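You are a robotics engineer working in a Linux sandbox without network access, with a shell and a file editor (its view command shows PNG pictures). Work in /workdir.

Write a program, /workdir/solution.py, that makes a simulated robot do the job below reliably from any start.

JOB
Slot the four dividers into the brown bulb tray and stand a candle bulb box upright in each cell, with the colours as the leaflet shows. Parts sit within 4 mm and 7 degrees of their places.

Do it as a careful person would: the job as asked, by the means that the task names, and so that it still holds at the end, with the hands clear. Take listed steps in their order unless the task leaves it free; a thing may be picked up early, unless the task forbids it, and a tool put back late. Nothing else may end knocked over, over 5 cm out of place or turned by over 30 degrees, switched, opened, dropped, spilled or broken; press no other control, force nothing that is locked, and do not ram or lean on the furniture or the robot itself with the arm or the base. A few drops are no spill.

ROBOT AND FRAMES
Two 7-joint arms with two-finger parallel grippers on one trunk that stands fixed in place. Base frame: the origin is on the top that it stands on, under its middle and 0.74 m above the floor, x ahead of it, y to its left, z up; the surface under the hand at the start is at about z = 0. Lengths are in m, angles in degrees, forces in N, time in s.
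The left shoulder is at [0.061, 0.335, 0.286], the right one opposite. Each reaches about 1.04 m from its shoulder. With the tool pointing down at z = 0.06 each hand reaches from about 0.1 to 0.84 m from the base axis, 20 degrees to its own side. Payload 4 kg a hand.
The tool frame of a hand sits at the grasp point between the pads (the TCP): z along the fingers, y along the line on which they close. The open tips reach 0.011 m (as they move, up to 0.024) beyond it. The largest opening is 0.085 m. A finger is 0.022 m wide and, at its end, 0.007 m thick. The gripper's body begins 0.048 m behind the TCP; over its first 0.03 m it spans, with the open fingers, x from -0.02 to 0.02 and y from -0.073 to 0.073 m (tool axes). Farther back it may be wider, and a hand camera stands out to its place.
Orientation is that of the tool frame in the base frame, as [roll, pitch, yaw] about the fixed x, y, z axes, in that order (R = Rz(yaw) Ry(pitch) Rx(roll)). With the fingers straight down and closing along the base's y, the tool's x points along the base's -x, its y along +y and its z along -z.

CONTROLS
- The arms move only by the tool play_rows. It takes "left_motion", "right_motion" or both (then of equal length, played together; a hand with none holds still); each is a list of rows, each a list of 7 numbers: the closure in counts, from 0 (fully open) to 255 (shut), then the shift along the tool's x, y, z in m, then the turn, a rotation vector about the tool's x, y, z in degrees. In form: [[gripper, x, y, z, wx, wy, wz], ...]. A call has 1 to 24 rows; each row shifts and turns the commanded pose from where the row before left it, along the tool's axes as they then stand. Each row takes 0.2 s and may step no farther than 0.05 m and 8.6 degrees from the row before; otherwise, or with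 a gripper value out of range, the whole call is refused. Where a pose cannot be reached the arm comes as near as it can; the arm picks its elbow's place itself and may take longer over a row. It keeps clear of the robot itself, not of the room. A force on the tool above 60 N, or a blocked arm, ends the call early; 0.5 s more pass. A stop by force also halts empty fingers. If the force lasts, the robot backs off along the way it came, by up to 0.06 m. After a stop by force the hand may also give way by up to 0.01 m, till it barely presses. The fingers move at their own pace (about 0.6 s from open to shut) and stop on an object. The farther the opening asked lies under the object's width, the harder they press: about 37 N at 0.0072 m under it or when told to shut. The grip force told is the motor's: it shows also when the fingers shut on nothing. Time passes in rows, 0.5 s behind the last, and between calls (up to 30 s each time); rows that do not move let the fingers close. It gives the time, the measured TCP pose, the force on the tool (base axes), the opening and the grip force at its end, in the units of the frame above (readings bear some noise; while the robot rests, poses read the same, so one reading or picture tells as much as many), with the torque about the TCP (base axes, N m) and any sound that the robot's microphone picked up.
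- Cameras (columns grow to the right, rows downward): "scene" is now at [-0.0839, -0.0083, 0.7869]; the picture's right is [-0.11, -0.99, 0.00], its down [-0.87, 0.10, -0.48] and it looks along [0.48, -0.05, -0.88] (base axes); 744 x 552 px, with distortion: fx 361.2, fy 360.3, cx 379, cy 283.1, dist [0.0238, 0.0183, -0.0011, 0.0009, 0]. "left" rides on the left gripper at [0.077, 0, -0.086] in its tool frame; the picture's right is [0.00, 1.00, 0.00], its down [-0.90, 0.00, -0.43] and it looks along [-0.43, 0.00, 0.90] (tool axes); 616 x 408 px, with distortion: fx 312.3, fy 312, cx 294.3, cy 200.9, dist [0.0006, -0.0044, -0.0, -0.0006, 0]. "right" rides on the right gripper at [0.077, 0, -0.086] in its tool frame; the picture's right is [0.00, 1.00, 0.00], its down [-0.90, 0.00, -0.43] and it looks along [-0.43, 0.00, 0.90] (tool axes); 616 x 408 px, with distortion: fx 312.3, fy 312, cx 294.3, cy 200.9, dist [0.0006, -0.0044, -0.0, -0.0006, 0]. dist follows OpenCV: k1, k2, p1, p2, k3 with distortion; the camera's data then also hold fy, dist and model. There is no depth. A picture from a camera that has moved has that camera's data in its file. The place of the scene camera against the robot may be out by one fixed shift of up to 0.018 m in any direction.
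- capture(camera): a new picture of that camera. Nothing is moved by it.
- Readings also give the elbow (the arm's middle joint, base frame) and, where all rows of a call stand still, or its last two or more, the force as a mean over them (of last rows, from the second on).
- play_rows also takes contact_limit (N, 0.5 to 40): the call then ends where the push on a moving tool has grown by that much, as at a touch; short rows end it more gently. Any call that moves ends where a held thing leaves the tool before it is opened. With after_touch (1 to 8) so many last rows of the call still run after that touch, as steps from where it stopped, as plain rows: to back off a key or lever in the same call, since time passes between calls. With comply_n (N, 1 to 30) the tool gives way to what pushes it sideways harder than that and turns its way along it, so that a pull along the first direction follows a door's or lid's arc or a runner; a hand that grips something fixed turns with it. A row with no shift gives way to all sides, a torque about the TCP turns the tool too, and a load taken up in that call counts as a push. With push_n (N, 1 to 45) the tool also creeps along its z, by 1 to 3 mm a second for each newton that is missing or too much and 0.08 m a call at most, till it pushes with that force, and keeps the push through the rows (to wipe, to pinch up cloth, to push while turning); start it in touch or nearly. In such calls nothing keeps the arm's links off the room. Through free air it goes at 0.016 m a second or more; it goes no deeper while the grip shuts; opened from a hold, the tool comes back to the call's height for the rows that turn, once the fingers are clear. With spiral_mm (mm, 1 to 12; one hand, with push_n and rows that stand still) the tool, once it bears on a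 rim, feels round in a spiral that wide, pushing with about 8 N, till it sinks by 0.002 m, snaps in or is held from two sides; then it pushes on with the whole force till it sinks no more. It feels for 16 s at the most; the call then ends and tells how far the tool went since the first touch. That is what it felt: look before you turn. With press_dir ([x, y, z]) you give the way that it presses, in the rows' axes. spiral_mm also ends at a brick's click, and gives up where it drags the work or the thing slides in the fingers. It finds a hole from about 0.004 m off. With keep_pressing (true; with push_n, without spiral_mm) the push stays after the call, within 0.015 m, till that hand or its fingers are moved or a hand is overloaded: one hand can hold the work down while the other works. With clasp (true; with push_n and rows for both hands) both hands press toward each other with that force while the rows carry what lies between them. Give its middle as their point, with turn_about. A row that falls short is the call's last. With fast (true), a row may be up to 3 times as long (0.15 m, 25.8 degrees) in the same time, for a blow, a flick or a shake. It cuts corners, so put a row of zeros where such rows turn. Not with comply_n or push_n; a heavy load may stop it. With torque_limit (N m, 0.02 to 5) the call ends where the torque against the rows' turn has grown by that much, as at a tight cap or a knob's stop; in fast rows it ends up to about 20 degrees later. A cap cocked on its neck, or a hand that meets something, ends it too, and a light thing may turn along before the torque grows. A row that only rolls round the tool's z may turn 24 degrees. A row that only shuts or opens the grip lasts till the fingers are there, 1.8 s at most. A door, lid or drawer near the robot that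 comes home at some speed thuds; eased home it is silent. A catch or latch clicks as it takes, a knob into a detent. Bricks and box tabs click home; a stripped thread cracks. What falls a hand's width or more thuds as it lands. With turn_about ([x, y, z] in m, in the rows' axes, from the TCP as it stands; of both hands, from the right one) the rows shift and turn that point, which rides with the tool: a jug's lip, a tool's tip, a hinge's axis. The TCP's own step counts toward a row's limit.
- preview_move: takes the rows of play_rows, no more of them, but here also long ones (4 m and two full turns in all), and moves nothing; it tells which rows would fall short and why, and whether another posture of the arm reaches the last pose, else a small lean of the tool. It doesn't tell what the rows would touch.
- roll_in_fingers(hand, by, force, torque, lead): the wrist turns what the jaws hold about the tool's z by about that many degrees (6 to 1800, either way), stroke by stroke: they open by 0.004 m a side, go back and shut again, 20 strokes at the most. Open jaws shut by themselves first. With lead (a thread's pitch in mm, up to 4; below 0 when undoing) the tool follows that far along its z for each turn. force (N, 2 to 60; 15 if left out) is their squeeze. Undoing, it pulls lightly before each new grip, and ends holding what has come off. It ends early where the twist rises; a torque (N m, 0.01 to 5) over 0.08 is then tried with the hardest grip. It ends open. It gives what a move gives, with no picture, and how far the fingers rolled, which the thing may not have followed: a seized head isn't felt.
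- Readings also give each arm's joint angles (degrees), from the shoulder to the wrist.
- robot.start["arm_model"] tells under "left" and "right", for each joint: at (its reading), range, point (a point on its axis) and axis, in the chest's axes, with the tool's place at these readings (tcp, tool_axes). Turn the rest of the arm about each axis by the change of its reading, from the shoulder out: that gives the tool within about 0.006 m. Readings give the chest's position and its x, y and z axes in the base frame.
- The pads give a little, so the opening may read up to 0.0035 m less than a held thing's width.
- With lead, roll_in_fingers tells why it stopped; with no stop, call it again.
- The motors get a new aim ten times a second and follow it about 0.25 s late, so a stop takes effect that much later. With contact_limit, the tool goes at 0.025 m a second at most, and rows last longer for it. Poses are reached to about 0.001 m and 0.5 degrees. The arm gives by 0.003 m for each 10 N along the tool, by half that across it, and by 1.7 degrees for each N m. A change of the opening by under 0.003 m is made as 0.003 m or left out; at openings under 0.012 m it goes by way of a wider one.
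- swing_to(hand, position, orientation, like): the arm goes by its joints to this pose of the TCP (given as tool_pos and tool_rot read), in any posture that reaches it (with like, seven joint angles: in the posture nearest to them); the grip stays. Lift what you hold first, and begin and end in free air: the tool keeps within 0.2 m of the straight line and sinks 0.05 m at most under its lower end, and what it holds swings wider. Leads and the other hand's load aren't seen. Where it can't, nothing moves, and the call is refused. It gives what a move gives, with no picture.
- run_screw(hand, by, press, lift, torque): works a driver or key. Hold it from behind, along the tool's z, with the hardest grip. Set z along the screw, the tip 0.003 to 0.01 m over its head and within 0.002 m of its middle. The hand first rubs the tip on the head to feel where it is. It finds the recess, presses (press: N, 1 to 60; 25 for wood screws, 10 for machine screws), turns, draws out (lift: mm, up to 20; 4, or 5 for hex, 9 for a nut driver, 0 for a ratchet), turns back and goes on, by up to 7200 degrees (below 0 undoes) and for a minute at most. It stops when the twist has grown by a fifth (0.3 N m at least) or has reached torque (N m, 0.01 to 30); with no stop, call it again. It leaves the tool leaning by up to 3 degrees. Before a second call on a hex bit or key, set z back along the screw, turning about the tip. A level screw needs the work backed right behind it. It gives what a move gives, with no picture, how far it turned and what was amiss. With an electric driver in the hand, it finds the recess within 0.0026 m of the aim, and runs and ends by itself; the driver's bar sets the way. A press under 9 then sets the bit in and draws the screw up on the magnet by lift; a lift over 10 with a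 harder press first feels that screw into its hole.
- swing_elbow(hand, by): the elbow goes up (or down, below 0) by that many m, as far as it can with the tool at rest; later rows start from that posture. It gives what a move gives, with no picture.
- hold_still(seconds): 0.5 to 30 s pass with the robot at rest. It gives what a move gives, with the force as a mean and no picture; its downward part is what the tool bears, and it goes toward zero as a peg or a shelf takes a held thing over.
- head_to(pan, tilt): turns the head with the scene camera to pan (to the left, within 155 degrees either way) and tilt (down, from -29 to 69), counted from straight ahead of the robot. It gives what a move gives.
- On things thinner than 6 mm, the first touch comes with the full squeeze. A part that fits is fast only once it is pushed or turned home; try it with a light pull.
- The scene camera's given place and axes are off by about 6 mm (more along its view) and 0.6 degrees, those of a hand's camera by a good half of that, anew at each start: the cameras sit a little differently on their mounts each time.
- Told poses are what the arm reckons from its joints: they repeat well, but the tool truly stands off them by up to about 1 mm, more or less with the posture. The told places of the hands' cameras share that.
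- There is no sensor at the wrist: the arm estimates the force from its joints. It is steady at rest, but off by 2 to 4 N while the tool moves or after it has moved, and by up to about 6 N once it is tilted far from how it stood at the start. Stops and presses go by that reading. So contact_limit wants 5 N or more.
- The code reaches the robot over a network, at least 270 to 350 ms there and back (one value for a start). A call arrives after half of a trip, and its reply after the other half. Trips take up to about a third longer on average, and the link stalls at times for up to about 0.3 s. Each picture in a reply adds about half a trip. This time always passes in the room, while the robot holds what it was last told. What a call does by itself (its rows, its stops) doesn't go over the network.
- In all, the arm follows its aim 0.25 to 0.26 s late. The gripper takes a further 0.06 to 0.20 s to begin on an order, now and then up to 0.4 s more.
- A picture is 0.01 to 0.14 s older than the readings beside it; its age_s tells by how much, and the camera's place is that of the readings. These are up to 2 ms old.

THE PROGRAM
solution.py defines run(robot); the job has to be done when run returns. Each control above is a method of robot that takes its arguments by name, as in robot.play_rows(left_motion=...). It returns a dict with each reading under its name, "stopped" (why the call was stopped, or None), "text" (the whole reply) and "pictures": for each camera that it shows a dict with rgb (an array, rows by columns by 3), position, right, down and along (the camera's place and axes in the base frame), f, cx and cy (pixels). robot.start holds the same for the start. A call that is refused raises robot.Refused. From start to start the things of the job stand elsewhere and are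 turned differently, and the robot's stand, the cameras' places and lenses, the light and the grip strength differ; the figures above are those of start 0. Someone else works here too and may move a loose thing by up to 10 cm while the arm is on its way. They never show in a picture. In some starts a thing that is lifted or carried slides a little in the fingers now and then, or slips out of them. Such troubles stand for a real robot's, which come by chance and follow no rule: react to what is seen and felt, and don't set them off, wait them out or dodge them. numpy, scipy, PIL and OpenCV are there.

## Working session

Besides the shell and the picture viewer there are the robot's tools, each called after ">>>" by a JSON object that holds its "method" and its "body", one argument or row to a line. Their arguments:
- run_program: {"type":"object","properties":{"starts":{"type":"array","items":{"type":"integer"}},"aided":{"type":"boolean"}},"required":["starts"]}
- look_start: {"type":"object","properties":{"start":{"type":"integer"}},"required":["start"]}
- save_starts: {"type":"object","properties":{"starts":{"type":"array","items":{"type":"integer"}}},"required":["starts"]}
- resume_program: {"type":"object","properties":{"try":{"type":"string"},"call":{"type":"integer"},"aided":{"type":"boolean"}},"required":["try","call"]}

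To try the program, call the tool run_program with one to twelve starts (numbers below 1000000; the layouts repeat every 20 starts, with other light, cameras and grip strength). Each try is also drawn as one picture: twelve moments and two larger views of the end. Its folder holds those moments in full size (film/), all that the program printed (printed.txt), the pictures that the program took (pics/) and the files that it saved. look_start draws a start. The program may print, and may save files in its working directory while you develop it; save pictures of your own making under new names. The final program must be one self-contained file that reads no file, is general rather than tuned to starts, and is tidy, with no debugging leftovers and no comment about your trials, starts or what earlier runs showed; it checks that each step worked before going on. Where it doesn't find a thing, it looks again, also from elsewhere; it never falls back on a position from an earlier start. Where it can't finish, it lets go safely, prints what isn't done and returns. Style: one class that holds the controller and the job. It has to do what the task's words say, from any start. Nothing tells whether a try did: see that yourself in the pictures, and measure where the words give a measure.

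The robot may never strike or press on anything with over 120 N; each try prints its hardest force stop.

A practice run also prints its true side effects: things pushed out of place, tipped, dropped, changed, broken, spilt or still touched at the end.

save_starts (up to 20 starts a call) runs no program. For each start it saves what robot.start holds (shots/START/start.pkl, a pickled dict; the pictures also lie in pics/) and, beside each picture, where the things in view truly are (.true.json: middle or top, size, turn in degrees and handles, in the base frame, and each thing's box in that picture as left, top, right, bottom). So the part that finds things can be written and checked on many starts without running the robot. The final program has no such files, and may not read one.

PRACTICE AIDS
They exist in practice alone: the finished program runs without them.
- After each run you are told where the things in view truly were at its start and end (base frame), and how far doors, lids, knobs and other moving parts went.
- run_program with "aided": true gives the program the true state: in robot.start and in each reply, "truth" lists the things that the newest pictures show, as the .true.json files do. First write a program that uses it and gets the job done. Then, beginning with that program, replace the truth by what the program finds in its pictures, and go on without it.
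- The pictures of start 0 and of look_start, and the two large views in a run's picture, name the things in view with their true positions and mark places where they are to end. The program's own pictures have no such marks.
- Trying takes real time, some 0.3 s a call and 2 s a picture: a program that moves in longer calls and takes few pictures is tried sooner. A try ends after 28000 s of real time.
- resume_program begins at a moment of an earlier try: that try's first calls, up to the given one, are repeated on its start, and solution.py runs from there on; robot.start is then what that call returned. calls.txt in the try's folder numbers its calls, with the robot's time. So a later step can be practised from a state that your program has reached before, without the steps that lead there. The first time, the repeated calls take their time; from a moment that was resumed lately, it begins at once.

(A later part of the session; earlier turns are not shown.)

View /workdir/v/a.png

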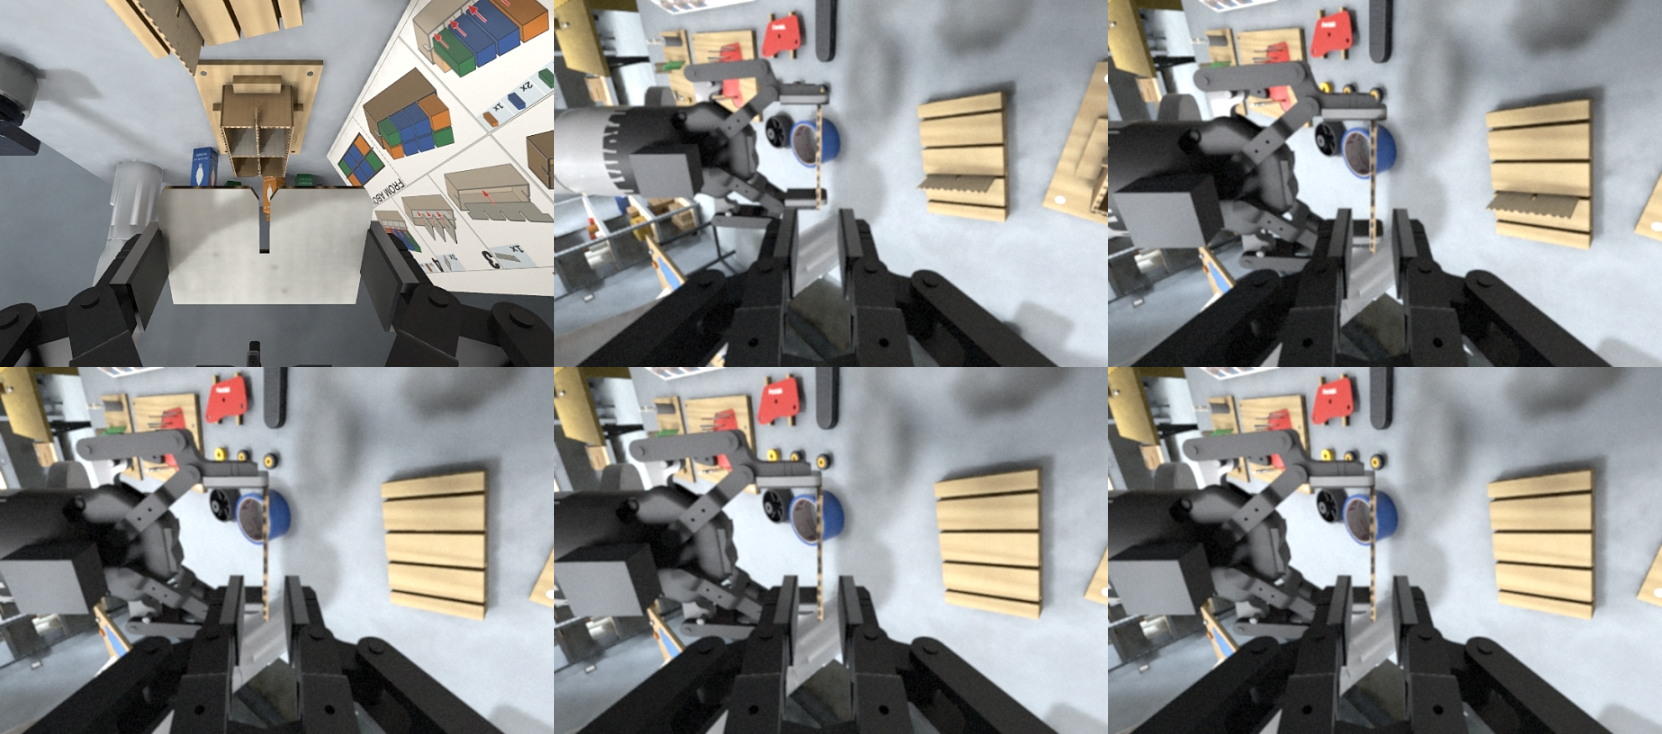

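```bash
cd /workdir; wc -l src/*.py; cat src/00_head.py src/02_vision.py src/03_shapes.py
```

```text
  129 src/00_head.py
  254 src/02_vision.py
  168 src/03_shapes.py
   21 src/10_init.py
  225 src/20_arm.py
   83 src/30_move.py
  101 src/40_see.py
  185 src/45_find.py
  165 src/50_handle.py
  109 src/55_dividers.py
   83 src/57_fallen.py
  123 src/60_boxes.py
   78 src/70_job.py
 1724 total
"""Slot four dividers into the bulb tray and stand a candle bulb box in each cell.

Lengths are in metres and angles in radians unless a name or a call says degrees.
A pose is a 4 x 4 matrix in the base frame.
"""
import contextlib
import itertools
from collections import Counter
from types import SimpleNamespace as Record

import cv2
import numpy as np
from scipy import ndimage, optimize
from scipy.sparse import csgraph
from scipy.spatial.transform import Rotation

HANDS = ("left", "right")
UP = np.array([0.0, 0.0, 1.0])

# The parts. The tray's frame lies on the bench under its middle, y along its length.
BOX = np.array([0.038, 0.038, 0.100])
CARD = 0.003
DIVIDER_HEIGHT = 0.058
DIVIDER_LENGTH = {"long": 0.191, "short": 0.082}
TRAY = np.array([0.091, 0.179, 0.071])
TRAY_FLOOR = 0.013
BOARD = np.array([0.1595, 0.2495, 0.009])
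PITCH = np.array([0.044, 0.044])
RACK = np.array([0.100, 0.160, 0.026])
RACK_FLOOR = 0.010
RACK_SLOTS = (-0.06, -0.02, 0.02, 0.06)
# The slopes and heights at which a fallen divider rests: on the bench, the rack, a neighbour or the tray.
RESTING_POSES = ((0, 0.002), (0.55, 0.018), (0, 0.028), (0.72, 0.044), (0, 0.072))
SHEET = np.array([0.420, 0.297])
PANEL_MIDDLE = np.array([0.0, -0.126, 0.064])
PANEL_PITCH = 0.031
COLOURS = ("blue", "green", "orange")
WALL_BESIDE_TRAY = 0.595

# Cells are (row, column): the back row is 0, and columns count from the right.
CELLS = list(itertools.product(range(2), range(4)))
FILLING_ORDER = [(0, 0), (0, 1), (0, 2), (0, 3), (1, 0), (1, 2), (1, 1), (1, 3)]
SLOTS = {"long divider": ("long", 0), "middle divider": ("short", 0),
         "left divider": ("short", 1), "right divider": ("short", -1)}

# The robot.
FULL_OPENING = 0.085
CARD_GRIP = 0.021
WRIST_TO_TCP = 0.3095
UPPER_ARM, FOREARM = 0.4208, 0.3143
MEETING_PLACES = ((0.35, 0.17, 0.24), (0.3, 0.05, 0.28), (0.38, -0.05, 0.28))
ALL_ROUND = np.radians(np.arange(0, 360, 45))

# Raised where a step did not work out; the job then looks again and retries.
Trouble = RuntimeError


def pose(position=(0, 0, 0), turn=(0, 0, 0)):
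    """A pose from a position and a rotation vector or matrix."""
    result = np.eye(4)
    result[:3, 3] = position
    result[:3, :3] = turn if np.ndim(turn) == 2 else Rotation.from_rotvec(turn).as_matrix()
    return result


def upright(x, y, z, yaw):
    return pose((x, y, z), (0, 0, yaw))


def inverse(frame):
    return pose(-frame[:3, :3].T @ frame[:3, 3], frame[:3, :3].T)


def apply(frame, points):
    return np.asarray(points) @ frame[:3, :3].T + frame[:3, 3]


def shifted(frame, shift):
    return pose(frame[:3, 3] + shift, frame[:3, :3])


def apart(a, b):
    """The distance between two poses as seen from above."""
    return np.linalg.norm(a[:2, 3] - b[:2, 3])


def heading(frame):
    return np.arctan2(frame[1, 0], frame[0, 0])


def is_tilted(thing):
    return thing.pose[2, 2] < 0.93


def turn_of(frame):
    return Rotation.from_matrix(frame[:3, :3]).as_rotvec()


def tool_down(position, facing, lean=0.0):
    """Fingers down, the camera looking towards `facing`, the tips leaning that way by `lean`."""
    return pose(position, (0, 0, facing)) @ pose(turn=(0, np.pi - lean, 0))


def tip_reach(opening):
    """How far the finger tips stand beyond the TCP."""
    return 0.0255 - 0.0135 * (opening / FULL_OPENING) ** 2.7


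def spin(axis, angles):
    """Rotation matrices about one unit axis, one for each angle."""
    k = np.cross(np.eye(3), axis)
    angles = np.asarray(angles)[..., None, None]
    return np.eye(3) + np.sin(angles) * k + (1 - np.cos(angles)) * (k @ k)


def unit(vectors):
    return vectors / np.linalg.norm(vectors, axis=-1, keepdims=True)


def wrapped(angle, period=2 * np.pi):
    return (angle + period / 2) % period - period / 2


def roll_pitch_roll(turns):
    """The angles about z, y and z again that make up each rotation matrix."""
    return np.c_[np.arctan2(turns[:, 1, 2], turns[:, 0, 2]), np.arccos(np.clip(turns[:, 2, 2], -1, 1)),
                 np.arctan2(turns[:, 2, 1], -turns[:, 2, 0])]


# ---------------------------------------------------------------------- pictures

def undistorted(picture):
    """The picture as a pinhole camera would take it, and that camera's matrix."""
    lens = np.array([[picture["f"], 0, picture["cx"]],
                     [0, picture.get("fy", picture["f"]), picture["cy"]], [0, 0, 1.0]])
    distortion = np.array(picture.get("dist", np.zeros(5)), float)
    return cv2.undistort(np.ascontiguousarray(picture["rgb"]), lens, distortion).astype(np.float32), lens


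def bench_grey(image):
    """The colour cast and the brightness of the grey that fills most of a picture."""
    pixels = cv2.resize(image, None, fx=0.125, fy=0.125, interpolation=cv2.INTER_AREA).reshape(-1, 3) + 1
    pixels = pixels[pixels.mean(1) >= np.percentile(pixels.mean(1), 45)]
    tint = np.log(pixels / pixels.mean(1, keepdims=True))
    cast = np.zeros(3)
    for width in (0.12, 0.08, 0.05, 0.04, 0.04):
        weight = np.exp(-np.sum((tint - cast) ** 2, 1) / (2 * width ** 2)) + 1e-9
        cast = weight @ tint / weight.sum()
    return np.exp(cast), weight @ pixels.mean(1) / weight.sum()


def colour_maps(image):
    """How much each pixel of a balanced picture looks like each material, from 0 to 1."""
    logs = np.log(cv2.GaussianBlur(image, (0, 0), 0.8) + 0.04)
    red, yellow = logs[..., 0] - logs[..., 1], logs[..., 1] - logs[..., 2]

    def above(value, softness=0.08):
        return np.clip(0.5 + value / softness, 0, 1)

    lit = above(logs.max(2) + 1.7, 0.3)
    maps = {"blue": above(-0.16 - yellow, 0.12) * above(0.05 - red),
            "green": above(-0.13 - red, 0.14) * above(yellow - 0.04),
            "orange": (above(red - np.minimum(0.19 + 0.36 * yellow, 0.46)) * above(yellow - 0.25)
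                       * above(0.8 - red))}
    maps["brown"] = above(yellow - 0.15) * above(red - 0.05) * above(0.6 - red) * (1 - maps["orange"])
    maps["paper"] = above(logs[..., 1] - 0.05, 0.3) * above(red + yellow - 0.05) * above(0.2 - yellow)
    maps["card"] = above(logs[..., 1] + 0.25, 0.3) * above(red + yellow - 0.07) * above(0.2 - yellow)
    return {name: share * lit for name, share in maps.items()}


def project(view, points):
    """The pixels of points; those behind the camera land far outside the picture."""
    seen = apply(inverse(view.pose), points) @ view.lens.T
    return np.where(seen[..., 2:] > 0.01, seen[..., :2] / np.maximum(seen[..., 2:], 0.01), -1e4)


def on_level(view, pixels, height):
    """Where the rays through pixels meet a level plane."""
    pixels = np.asarray(pixels, float)
    rays = np.concatenate([pixels, np.ones_like(pixels[..., :1])], -1) @ np.linalg.inv(view.lens).T
    rays = rays @ view.pose[:3, :3].T
    return view.pose[:3, 3] + rays * (height - view.pose[2, 3]) / np.minimum(rays[..., 2:], -1e-3)


def sample(image, pixels, outside=0.0):
    """The picture's values at an array of pixels."""
    flat = pixels.reshape(-1, pixels.shape[-2], 2).astype(np.float32)
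    values = cv2.remap(image, flat, None, cv2.INTER_LINEAR, borderValue=(outside,) * 4)
    return values.reshape(pixels.shape[:-1] + image.shape[2:])


def in_sight(view, points, blocks=()):
    """Which points lie inside the picture with neither the robot nor a block before them."""
    pixels = project(view, points)
    depths = apply(inverse(view.pose), points)[..., 2]
    seen = sample(view.nearness, pixels.reshape(1, -1, 2), 1e3).reshape(depths.shape) * np.abs(depths) < 1
    return seen & unblocked(view.pose, points, blocks)


def unblocked(camera, points, blocks):
    """Which points have no block between them and a camera."""
    seen = np.ones(np.shape(points)[:-1], bool)
    for frame, size in blocks:
        eye, local = apply(inverse(frame), camera[:3, 3]), apply(inverse(frame), points)
        half, ray = np.asarray(size) / 2 - 0.0003, local - eye + 1e-12
        enter = ((-half * np.sign(ray) - eye) / ray).max(-1)
        leave = ((half * np.sign(ray) - eye) / ray).min(-1)
        seen &= (enter > leave) | (enter > 1) | (leave < 0)
    return seen


# ---------------------------------------------------------------------- shapes

CORNERS = np.array(list(itertools.product((-0.5, 0.5), repeat=3)))
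LATTICE = np.array(list(itertools.product(np.linspace(-0.5, 0.5, 8), repeat=3)))


def standing(size, foot=0.0, x=0.0, y=0.0):
    """A block (pose, size) with its underside at the given height."""
    return pose((x, y, foot + size[2] / 2)), np.asarray(size, float)


def placed(frame, blocks):
    return [(frame @ block, size) for block, size in blocks]


def blocks_of(things, but=()):
    return [(thing.pose, thing.size) for thing in things if not any(thing is other for other in but)]


def line(start, end, width=0.0, piece=0.0153):
    """A straight edge, or a cut edge of card of some width, as rows of (start, end, width)."""
    count = max(round(np.linalg.norm(np.subtract(end, start)) / piece), 1)
    stops = np.linspace(start, end, count + 1)
    return np.c_[stops[:-1], stops[1:], np.full(count, width)]


def block_edges(block, top=0.015, rest=0.015):
    """A block's edges, cut into pieces of one length round its top and of another elsewhere."""
    corners = apply(block[0], CORNERS * block[1])
    pairs = [(i, i + bit) for i in range(8) for bit in (1, 2, 4) if not i & bit]
    return np.vstack([line(corners[i], corners[j], piece=top if i & 1 else rest) for i, j in pairs])


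def silhouette(view, blocks, corner=(0, 0), shape=None):
    """The mask of blocks in the picture, or in a window of it."""
    mask = np.zeros(shape or view.image.shape[:2], np.uint8)
    for frame, size in blocks:
        pixels = project(view, apply(frame, CORNERS * size))
        if pixels.min() < -5e3:
            pixels = project(view, apply(frame, LATTICE * size))
            pixels = pixels[np.abs(pixels).max(1) < 5e3]
        if len(pixels) > 2:
            cv2.fillConvexPoly(mask, cv2.convexHull(np.int32((pixels - corner) * 8)), 1, shift=3)
    return mask


def match_silhouette(view, evidence, blocks, frames, reach):
    """Slides a shape over the bench from each of the frames; gives the best (score, frame)."""
    best = (-1.0, frames[0])
    for frame in frames:
        shape = placed(frame, blocks)
        pixels = np.vstack([project(view, apply(block, CORNERS * size)) for block, size in shape])
        scale = view.lens[0, 0] / np.linalg.norm(frame[:3, 3] - view.pose[:3, 3])
        rim, slide = int(0.006 * scale) + 2, int(reach * scale) + 1
        corner = np.floor(pixels.min(0)) - rim
        width, height = np.int32(pixels.max(0) - corner) + rim + 2
        if max(width, height) > 900:
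            continue
        inside = silhouette(view, shape, corner, (height, width))
        around = cv2.dilate(inside, np.ones((2 * rim + 1,) * 2, np.uint8)) - inside
        template = np.float32(inside / max(inside.sum(), 1) - 0.7 * around / max(around.sum(), 1))
        window = cv2.warpAffine(evidence, np.c_[np.eye(2), slide - corner],
                                (int(width) + 2 * slide, int(height) + 2 * slide))
        _, score, _, at = cv2.minMaxLoc(cv2.matchTemplate(window, template, cv2.TM_CCORR))
        if score > best[0]:
            middle = (frame @ blocks[0][0])[:3, 3]
            moved = on_level(view, project(view, middle) + np.subtract(at, slide), middle[2])
            best = (score, shifted(frame, moved - middle))
    return best


# ---------------------------------------------------------------------- fitting edges

def edge_candidates(view, frame, lines, reach):
    """Looks across each line for edges, or for the flutes of a cut edge of card.

    Gives the lines' normals in the picture, and the offsets along them and the strengths
    of the likeliest candidates.
    """
    start, end = project(view, apply(frame, lines[:, :3])), project(view, apply(frame, lines[:, 3:6]))
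    normals = unit((end - start)[:, ::-1] * [1, -1])
    offsets = np.arange(-reach - 6, reach + 6.1, 0.5)
    along = np.linspace(start, end, 16, endpoint=False).swapaxes(0, 1) + (end - start)[:, None] / 32
    patch = sample(view.image, along[:, :, None] + offsets[:, None] * normals[:, None, None])
    level = ndimage.gaussian_filter1d(patch.mean((1, 3)), 6, axis=1) + 0.25
    slope = ndimage.gaussian_filter1d(patch.mean(1), 1.3, axis=1, order=1) * 2
    tone = slope.mean(2, keepdims=True)
    response = np.linalg.norm(tone + 2.5 * (slope - tone), axis=2) / level / 0.08
    cut = lines[:, 6] > 0
    if cut.any():
        middles = (lines[cut, :3] + lines[cut, 3:6]) / 2
        aside = unit(np.cross(UP, lines[cut, 3:6] - lines[cut, :3])) * lines[cut, 6:]
        span = project(view, apply(frame, middles + aside)) - project(view, apply(frame, middles))
        width = np.maximum(np.abs(np.sum(span * normals[cut], 1)), 2)[:, None, None]
        window = np.exp(-(np.subtract.outer(offsets, offsets) / (0.45 * width)) ** 2)
        ripple = ndimage.gaussian_filter1d(patch[cut].mean(3), 0.8, axis=1, order=1).std(1) / level[cut]
        ripple = (window @ ripple[..., None])[..., 0] / window.sum(2)
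        response[cut] = np.maximum(ripple - np.percentile(ripple, 15, axis=1)[:, None], 0) / 0.01
    before, here, after = response[:, 11:-13], response[:, 12:-12], response[:, 13:-11]
    peaks = np.where((here > before) & (here >= after), here, 0)
    places = offsets[12:-12] + 0.25 * (after - before) / np.maximum(2 * here - before - after, 1e-9)
    best = np.argsort(-peaks, axis=1)[:, :int(reach / 4) + 2]
    peaks = np.take_along_axis(peaks, best, 1)
    places = np.where(peaks > 0, np.take_along_axis(places, best, 1), 0)
    return normals, places, peaks ** 2 / (peaks ** 2 + 0.5 * peaks + 0.5)


def fit(views, shape, frame, freedom, hidden_by=()):
    """Moves a shape until its lines lie on the edges in the views.

    `freedom` holds the likely errors along and about the frame's axes. Gives the pose, the
    share of the visible lines that found an edge, their number, and what each was matched to.
    """
    freedom = np.asarray(freedom, float)
    moves = np.diag(freedom)[freedom > 0]
    middles = (shape.lines[:, :3] + shape.lines[:, 3:6]) / 2
    random = np.random.default_rng(0)
    change = np.zeros(len(moves))

    def moved(amounts):
        return frame @ pose(*np.split(amounts @ moves, 2))

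    for stage in range(3):
        now, parts = moved(change), []
        for view in views:
            ends = apply(now, shape.lines[:, :6].reshape(-1, 2, 3))
            seen = in_sight(view, 0.9 * ends + 0.1 * ends[:, ::-1], [*placed(now, shape.blocks), *hidden_by])
            seen = seen.all(1) & (np.linalg.norm(np.diff(project(view, ends), axis=1)[:, 0], axis=1) > 2.5)
            pixels = project(view, apply(now, middles[seen]))
            slopes = np.stack([project(view, apply(moved(change + 0.01 * step), middles[seen])) - pixels
                               for step in np.eye(len(moves))], 1) / 0.01
            if seen.any():
                parts.append(Record(view=view, index=np.flatnonzero(seen), pixels=pixels, slopes=slopes))
        if sum(len(part.index) for part in parts) < 3:
            return Record(pose=frame, support=0.0, count=0, parts=[])
        spread = np.percentile(np.concatenate([np.linalg.norm(p.slopes, axis=1).max(1) for p in parts]), 80)
        reach = int(np.clip(2.5 * spread * (1, 0.3, 0)[stage], 3, 32))
        for part in parts:
            part.normals, part.places, part.strengths = edge_candidates(
                part.view, now, shape.lines[part.index], reach)
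        slopes = np.vstack([np.einsum("npk,nk->np", part.slopes, part.normals) for part in parts])
        places, strengths = (np.vstack([getattr(part, name) for part in parts])
                             for name in ("places", "strengths"))

        depths = np.concatenate([np.linalg.norm(apply(now, middles[part.index]) - part.view.pose[:3, 3], axis=1)
                                 for part in parts])
        play = 0.0004 * views[0].lens[0, 0] / depths[:, None]

        def votes(steps, tolerance):
            misses = places - (steps @ slopes.T)[..., None]
            return strengths * np.exp(-0.5 * misses ** 2 / (tolerance ** 2 + play ** 2))

        steps = np.zeros((1, len(moves)))
        for scatter in ((1.2, 0.5, 0.2, 0.08), (0.3, 0.1), ())[stage]:
            noise = random.normal(size=(150 * len(moves), len(moves))) * scatter
            steps = np.vstack([steps, steps[random.integers(len(steps), size=len(noise))] + noise])
            score = votes(steps, max(0.3 * scatter * spread, 0.6)).max(2).sum(1)
            steps = steps[np.argsort(0.3 * np.sum((change + steps) ** 2, 1) - score)[:12]]
        step = steps[0]
        for tolerance in (1.1, 0.8, 0.6, 0.6, 0.6):
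            weights = votes(step, tolerance)
            targets, weights = np.sum(weights * places, 1) / (weights.sum(1) + 1e-9), weights.max(1)
            normal = slopes.T * weights @ slopes + 0.3 * np.eye(len(moves))
            step = np.linalg.solve(normal, slopes.T @ (weights * targets) - 0.3 * change)
        change = change + step
    cuts = np.cumsum([len(part.index) for part in parts])[:-1]
    for part, target, weight in zip(parts, np.split(targets, cuts), np.split(weights, cuts)):
        part.points, part.weights = middles[part.index], weight
        part.pixels = part.pixels + target[:, None] * part.normals
    return Record(pose=moved(change), support=weights.mean(), count=len(weights), parts=parts)


def tray_shape():
    """The flutes on the rim, which show a little off the middle of each wall."""
    x, y = (TRAY[:2] - CARD) / 2 - [0, 0.00045]
    rim = [line((side * x, -y, TRAY[2]), (side * x, y, TRAY[2]), CARD) for side in (-1, 1)]
    rim += [line((side * 0.006, end * y, TRAY[2]), (side * (x - CARD), end * y, TRAY[2]), CARD)
            for side in (-1, 1) for end in (-1, 1)]
    return Record(lines=np.vstack(rim) - [0.0006, 0.0005, 0, 0.0006, 0.0005, 0, 0],
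                  blocks=[standing(TRAY), standing(BOARD)])


def board_shape():
    lines = block_edges(standing(BOARD))
    return Record(lines=lines[np.minimum(lines[:, 2], lines[:, 5]) > BOARD[2] / 2], blocks=tray_shape().blocks)


def leaflet_shape():
    """The outlines of the sheet and of its picture of the tray from above."""
    lines = []
    for middle, size, piece in (((0, 0, SHEET[1] / 2), SHEET, 0.03), (PANEL_MIDDLE, (0.128, 0.066), 0.015)):
        corners = apply(SHEET_POSE, middle + CORNERS[[0, 1, 3, 2, 0]] * (0, *size))
        lines += [line(start, end, piece=piece) for start, end in zip(corners, corners[1:])]
    return Record(lines=np.vstack(lines), blocks=[(SHEET_POSE @ pose((0.003, 0, SHEET[1] / 2)), (0.004, *SHEET))])


def divider_shape(kind):
    """The flutes along the top and the outline of both faces; x runs along the divider."""
    size = np.array([DIVIDER_LENGTH[kind], CARD, DIVIDER_HEIGHT])
    x, y, z = size / 2
    if kind == "long":
        blocks = [(np.eye(4), size - [0.02, 0, 0]), standing((*size[:2], 0.023), z - 0.023)]
        half = [(x, z, x, z - 0.023), (x - 0.01, z - 0.023, x - 0.01, 0.006 - z)]
        half += [(slot, z - 0.006, slot, 0) for slot in (0.0018, PITCH[1] - 0.0018, PITCH[1] + 0.0018)]
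    else:
        blocks = [(np.eye(4), size)]
        half = [(x, z, x, 0.006 - z), (0.0018, 0, 0.0018, 0.006 - z)]
    level = [(0.005, z, x, z), (0.005, -z, blocks[0][1][0] / 2 - 0.004, -z)]
    outline = [line((end * x0, side * y, z0), (end * x1, side * y, z1), piece=piece)
               for strokes, piece in ((half, 0.01), (level, 0.02)) for x0, z0, x1, z1 in strokes
               for end in (-1, 1) for side in (-1, 1)]
    top = line((-x, 0, z), (x, 0, z), CARD)
    return Record(lines=np.vstack([top, *outline]), blocks=blocks, size=size, top=Record(lines=top, blocks=[]))


def solid_shape(block, top, rest):
    return Record(lines=block_edges(block, top, rest), blocks=[block])


SHEET_POSE = pose((0, 0, 0.005), (0, np.radians(30), 0))
PANEL = apply(SHEET_POSE, [PANEL_MIDDLE + PANEL_PITCH * np.array([0, column - 1.5, 0.5 - row])
                           for row, column in CELLS])
TRAY_SHAPE, BOARD_SHAPE, LEAFLET_SHAPE = tray_shape(), board_shape(), leaflet_shape()
MOUNTED_TRAY_SHAPE = Record(lines=np.vstack([TRAY_SHAPE.lines, BOARD_SHAPE.lines]), blocks=TRAY_SHAPE.blocks)
RACK_SHAPE, BOX_SHAPE = solid_shape(standing(RACK), 0.013, 0.025), solid_shape((np.eye(4), BOX), 0.0095, 0.02)
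SQUEEZED_BOX_SHAPE = solid_shape((np.eye(4), BOX - [0, 0.0012, 0]), 0.0095, 0.02)
DIVIDER_SHAPES = {kind: divider_shape(kind) for kind in DIVIDER_LENGTH}
BENCH = np.stack(np.meshgrid(np.arange(-0.14, 0.62, 0.02), np.arange(-0.8, 0.36, 0.02), [0.0]), -1)[:, :, 0]
CAMERA_MOUNT = pose((0.077, 0, -0.086), Rotation.from_euler("xyz", (-25.5, 0, 90), degrees=True).as_matrix())


# ---------------------------------------------------------------------- finding things in one view

def likely_places(view, evidence, heights, blur, least):
    """Places on the bench above which the evidence is strong at all the heights, best first."""
    step = 0.005
    grid = np.stack(np.meshgrid(np.arange(-0.3, 0.8, step), np.arange(-0.85, 0.7, step), [0.0]), -1)[:, :, 0]
    score = np.mean([sample(evidence, project(view, grid + height * UP)) for height in heights], 0)
    score = ndimage.gaussian_filter(score, blur / step)
    peaks = (score == ndimage.maximum_filter(score, int(2 * blur / step) + 3)) & (score > least)
    return grid[peaks][np.argsort(-score[peaks])][:16]


def find_leaflet(view):
    """The pose of the leaflet that shows eight coloured cells on white paper, or None."""
    ring = [(0, y, z) for y in np.linspace(-0.05, 0.05, 4) for z in (-0.042, 0.042)]
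    ring += [(0, y, z) for y in (-0.072, 0.073) for z in (-0.02, 0.02)]
    places = np.array(list(itertools.product(np.arange(0.25, 0.8, 0.007), np.arange(-0.5, 0.5, 0.007), [0])))
    coloured = cv2.blur(sum(view.colours[colour] for colour in COLOURS), (3, 3))
    best = (0.3, None)
    for yaw in np.radians(np.arange(-40, 41, 8)):
        turned = upright(0, 0, 0, yaw)
        cells = sample(coloured, project(view, places[:, None] + apply(turned, PANEL)))
        paper = sample(view.colours["paper"],
                       project(view, places[:, None] + apply(turned @ SHEET_POSE, PANEL_MIDDLE + ring)))
        score = cells.mean(1) ** 2 * paper.mean(1)
        if score.max() > best[0]:
            best = (score.max(), shifted(turned, places[score.argmax()]))
    if best[1] is None:
        return None
    found = fit([view], LEAFLET_SHAPE, best[1], (0.012, 0.008, 0, 0, 0, 0.07))
    return found.pose if found.support > 0.45 else None


def find_brown(view, shape, hidden=()):
    """The poses at which a brown thing's shape fits the picture, with their scores, best first."""
    evidence = view.colours["brown"] * (1 - silhouette(view, hidden))
    found = [match_silhouette(view, evidence, shape.blocks,
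                              [upright(*place, yaw) for yaw in np.radians(np.arange(-90, 90, 7.5))], 0.05)
             for place in likely_places(view, evidence, [0.02], 0.03, 0.2)[:6]]
    return sorted(found, key=lambda entry: -entry[0])


def fit_fallen(views, kind, place, hidden_by):
    """The lying or leaning divider that fits the views best near a place; its y axis points upwards."""
    shape, evidence, fits = DIVIDER_SHAPES[kind], views[0].colours["card"], []
    for slope, height in RESTING_POSES:
        frames = [upright(*place[:2], height, yaw) @ pose(turn=(np.pi / 2 - slope, 0, 0))
                  for yaw in np.radians(np.arange(0, 360 if slope else 180, 7.5))]
        start = match_silhouette(views[0], evidence, shape.blocks, frames, 0.05)[1]
        for turn in (0, np.pi):
            found = fit(views, shape, start @ pose(turn=(0, turn, 0)), (0.004, 0.005, 0.004, 0.1, 0.05, 0.05), hidden_by)
            face = apply(found.pose, LATTICE * shape.blocks[0][1] * 0.9)
            seen = [in_sight(view, face, hidden_by) for view in views]
            filled = sum(sample(view.colours["card"], project(view, face)[None])[0] @ shown
                         for view, shown in zip(views, seen)) / (np.sum(seen) + len(face) / 4)
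            fits.append(Record(kind=kind, pose=found.pose, size=shape.size,
                               score=found.support * filled * (found.pose[2, 1] > 0.4)))
    return max(fits, key=lambda divider: divider.score)


def colour_cover(view, colour, frame, hidden_by):
    """The share of a box that is in plain sight, and the share of that which has its colour."""
    points = apply(frame, LATTICE * (BOX - 0.004))
    points[::3, 2] = points[:, 2].max()
    pixels = project(view, points)[None]
    own = sample(view.colours[colour], pixels)[0]
    others = sum(sample(view.colours[other], pixels)[0] for other in COLOURS if other != colour)
    seen = in_sight(view, points, hidden_by) * np.clip(1 - others, 0, 1)
    return seen.mean(), own @ seen / (seen.sum() + 1e-6)


def fit_box(view, colour, place, hidden_by, lying=False):
    """The box of a colour that fits the picture best near a place on the bench."""
    if lying:
        frames = [upright(*place[:2], BOX[0] / 2, yaw) @ pose(turn=(np.pi / 2, 0, 0))
                  for yaw in np.radians(np.arange(0, 180, 11.25))]
    else:
        frames = [upright(*place[:2], BOX[2] / 2, yaw) for yaw in np.radians(np.arange(0, 90, 11.25))]
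    others = sum(view.colours[other] for other in COLOURS if other != colour)
    covered = view.nearness * apply(inverse(view.pose), frames[0][:3, 3])[2] > 1
    evidence = np.maximum(view.colours[colour], 0.4 * np.maximum(others, covered))
    outlines = [BOX_SHAPE.blocks] + [[standing((*BOX[:2], 0.001), BOX[2] / 2)]] * (not lying)
    starts = [match_silhouette(view, evidence - 0.4, blocks, frames, 0.025)[1] for blocks in outlines]
    freedom = (0.003, 0, 0.003, 0, 0.1, 0) if lying else (0.003, 0.003, 0, 0, 0, 0.2)
    found = max((fit([view], BOX_SHAPE, start, freedom, hidden_by) for start in starts),
                key=lambda found: found.support * colour_cover(view, colour, found.pose, hidden_by)[1])
    seen, filled = colour_cover(view, colour, found.pose, hidden_by)
    distance = np.linalg.norm(found.pose[:3, 3] - view.pose[:3, 3])
    return Record(kind=colour, pose=found.pose, size=BOX, support=found.support, seen=seen, filled=filled,
                  doubt=distance / (found.support * seen * filled + 1e-6) ** 2, age=0)


def find_boxes(view, hidden_by, explained, lying=False):
    """The bulb boxes that stand (or lie) on the bench, other than those that are explained."""
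    boxes = []
    for colour in COLOURS:
        fresh = view.colours[colour] * (1 - silhouette(view, explained))
        places = likely_places(view, fresh, BOX[0 if lying else 2] * np.array([0.1, 0.4, 0.7, 0.9, 1, 1]), 0.009, 0.4)
        candidates = [fit_box(view, colour, place, hidden_by, lying) for place in places
                      if in_sight(view, place + [[0, 0, 0.03], [0, 0, 0.09]], hidden_by).any()]
        for box in sorted(candidates, key=lambda box: box.doubt):
            mask = silhouette(view, [(box.pose, BOX)]) > 0
            if (all(apart(box.pose, other.pose) > 0.036 for other in boxes) and box.seen > 0.55
                    and box.filled > 0.55 and box.support > 0.5 and fresh[mask].mean() > 0.25):
                boxes.append(box)
                fresh[mask] = 0
    return boxes
```

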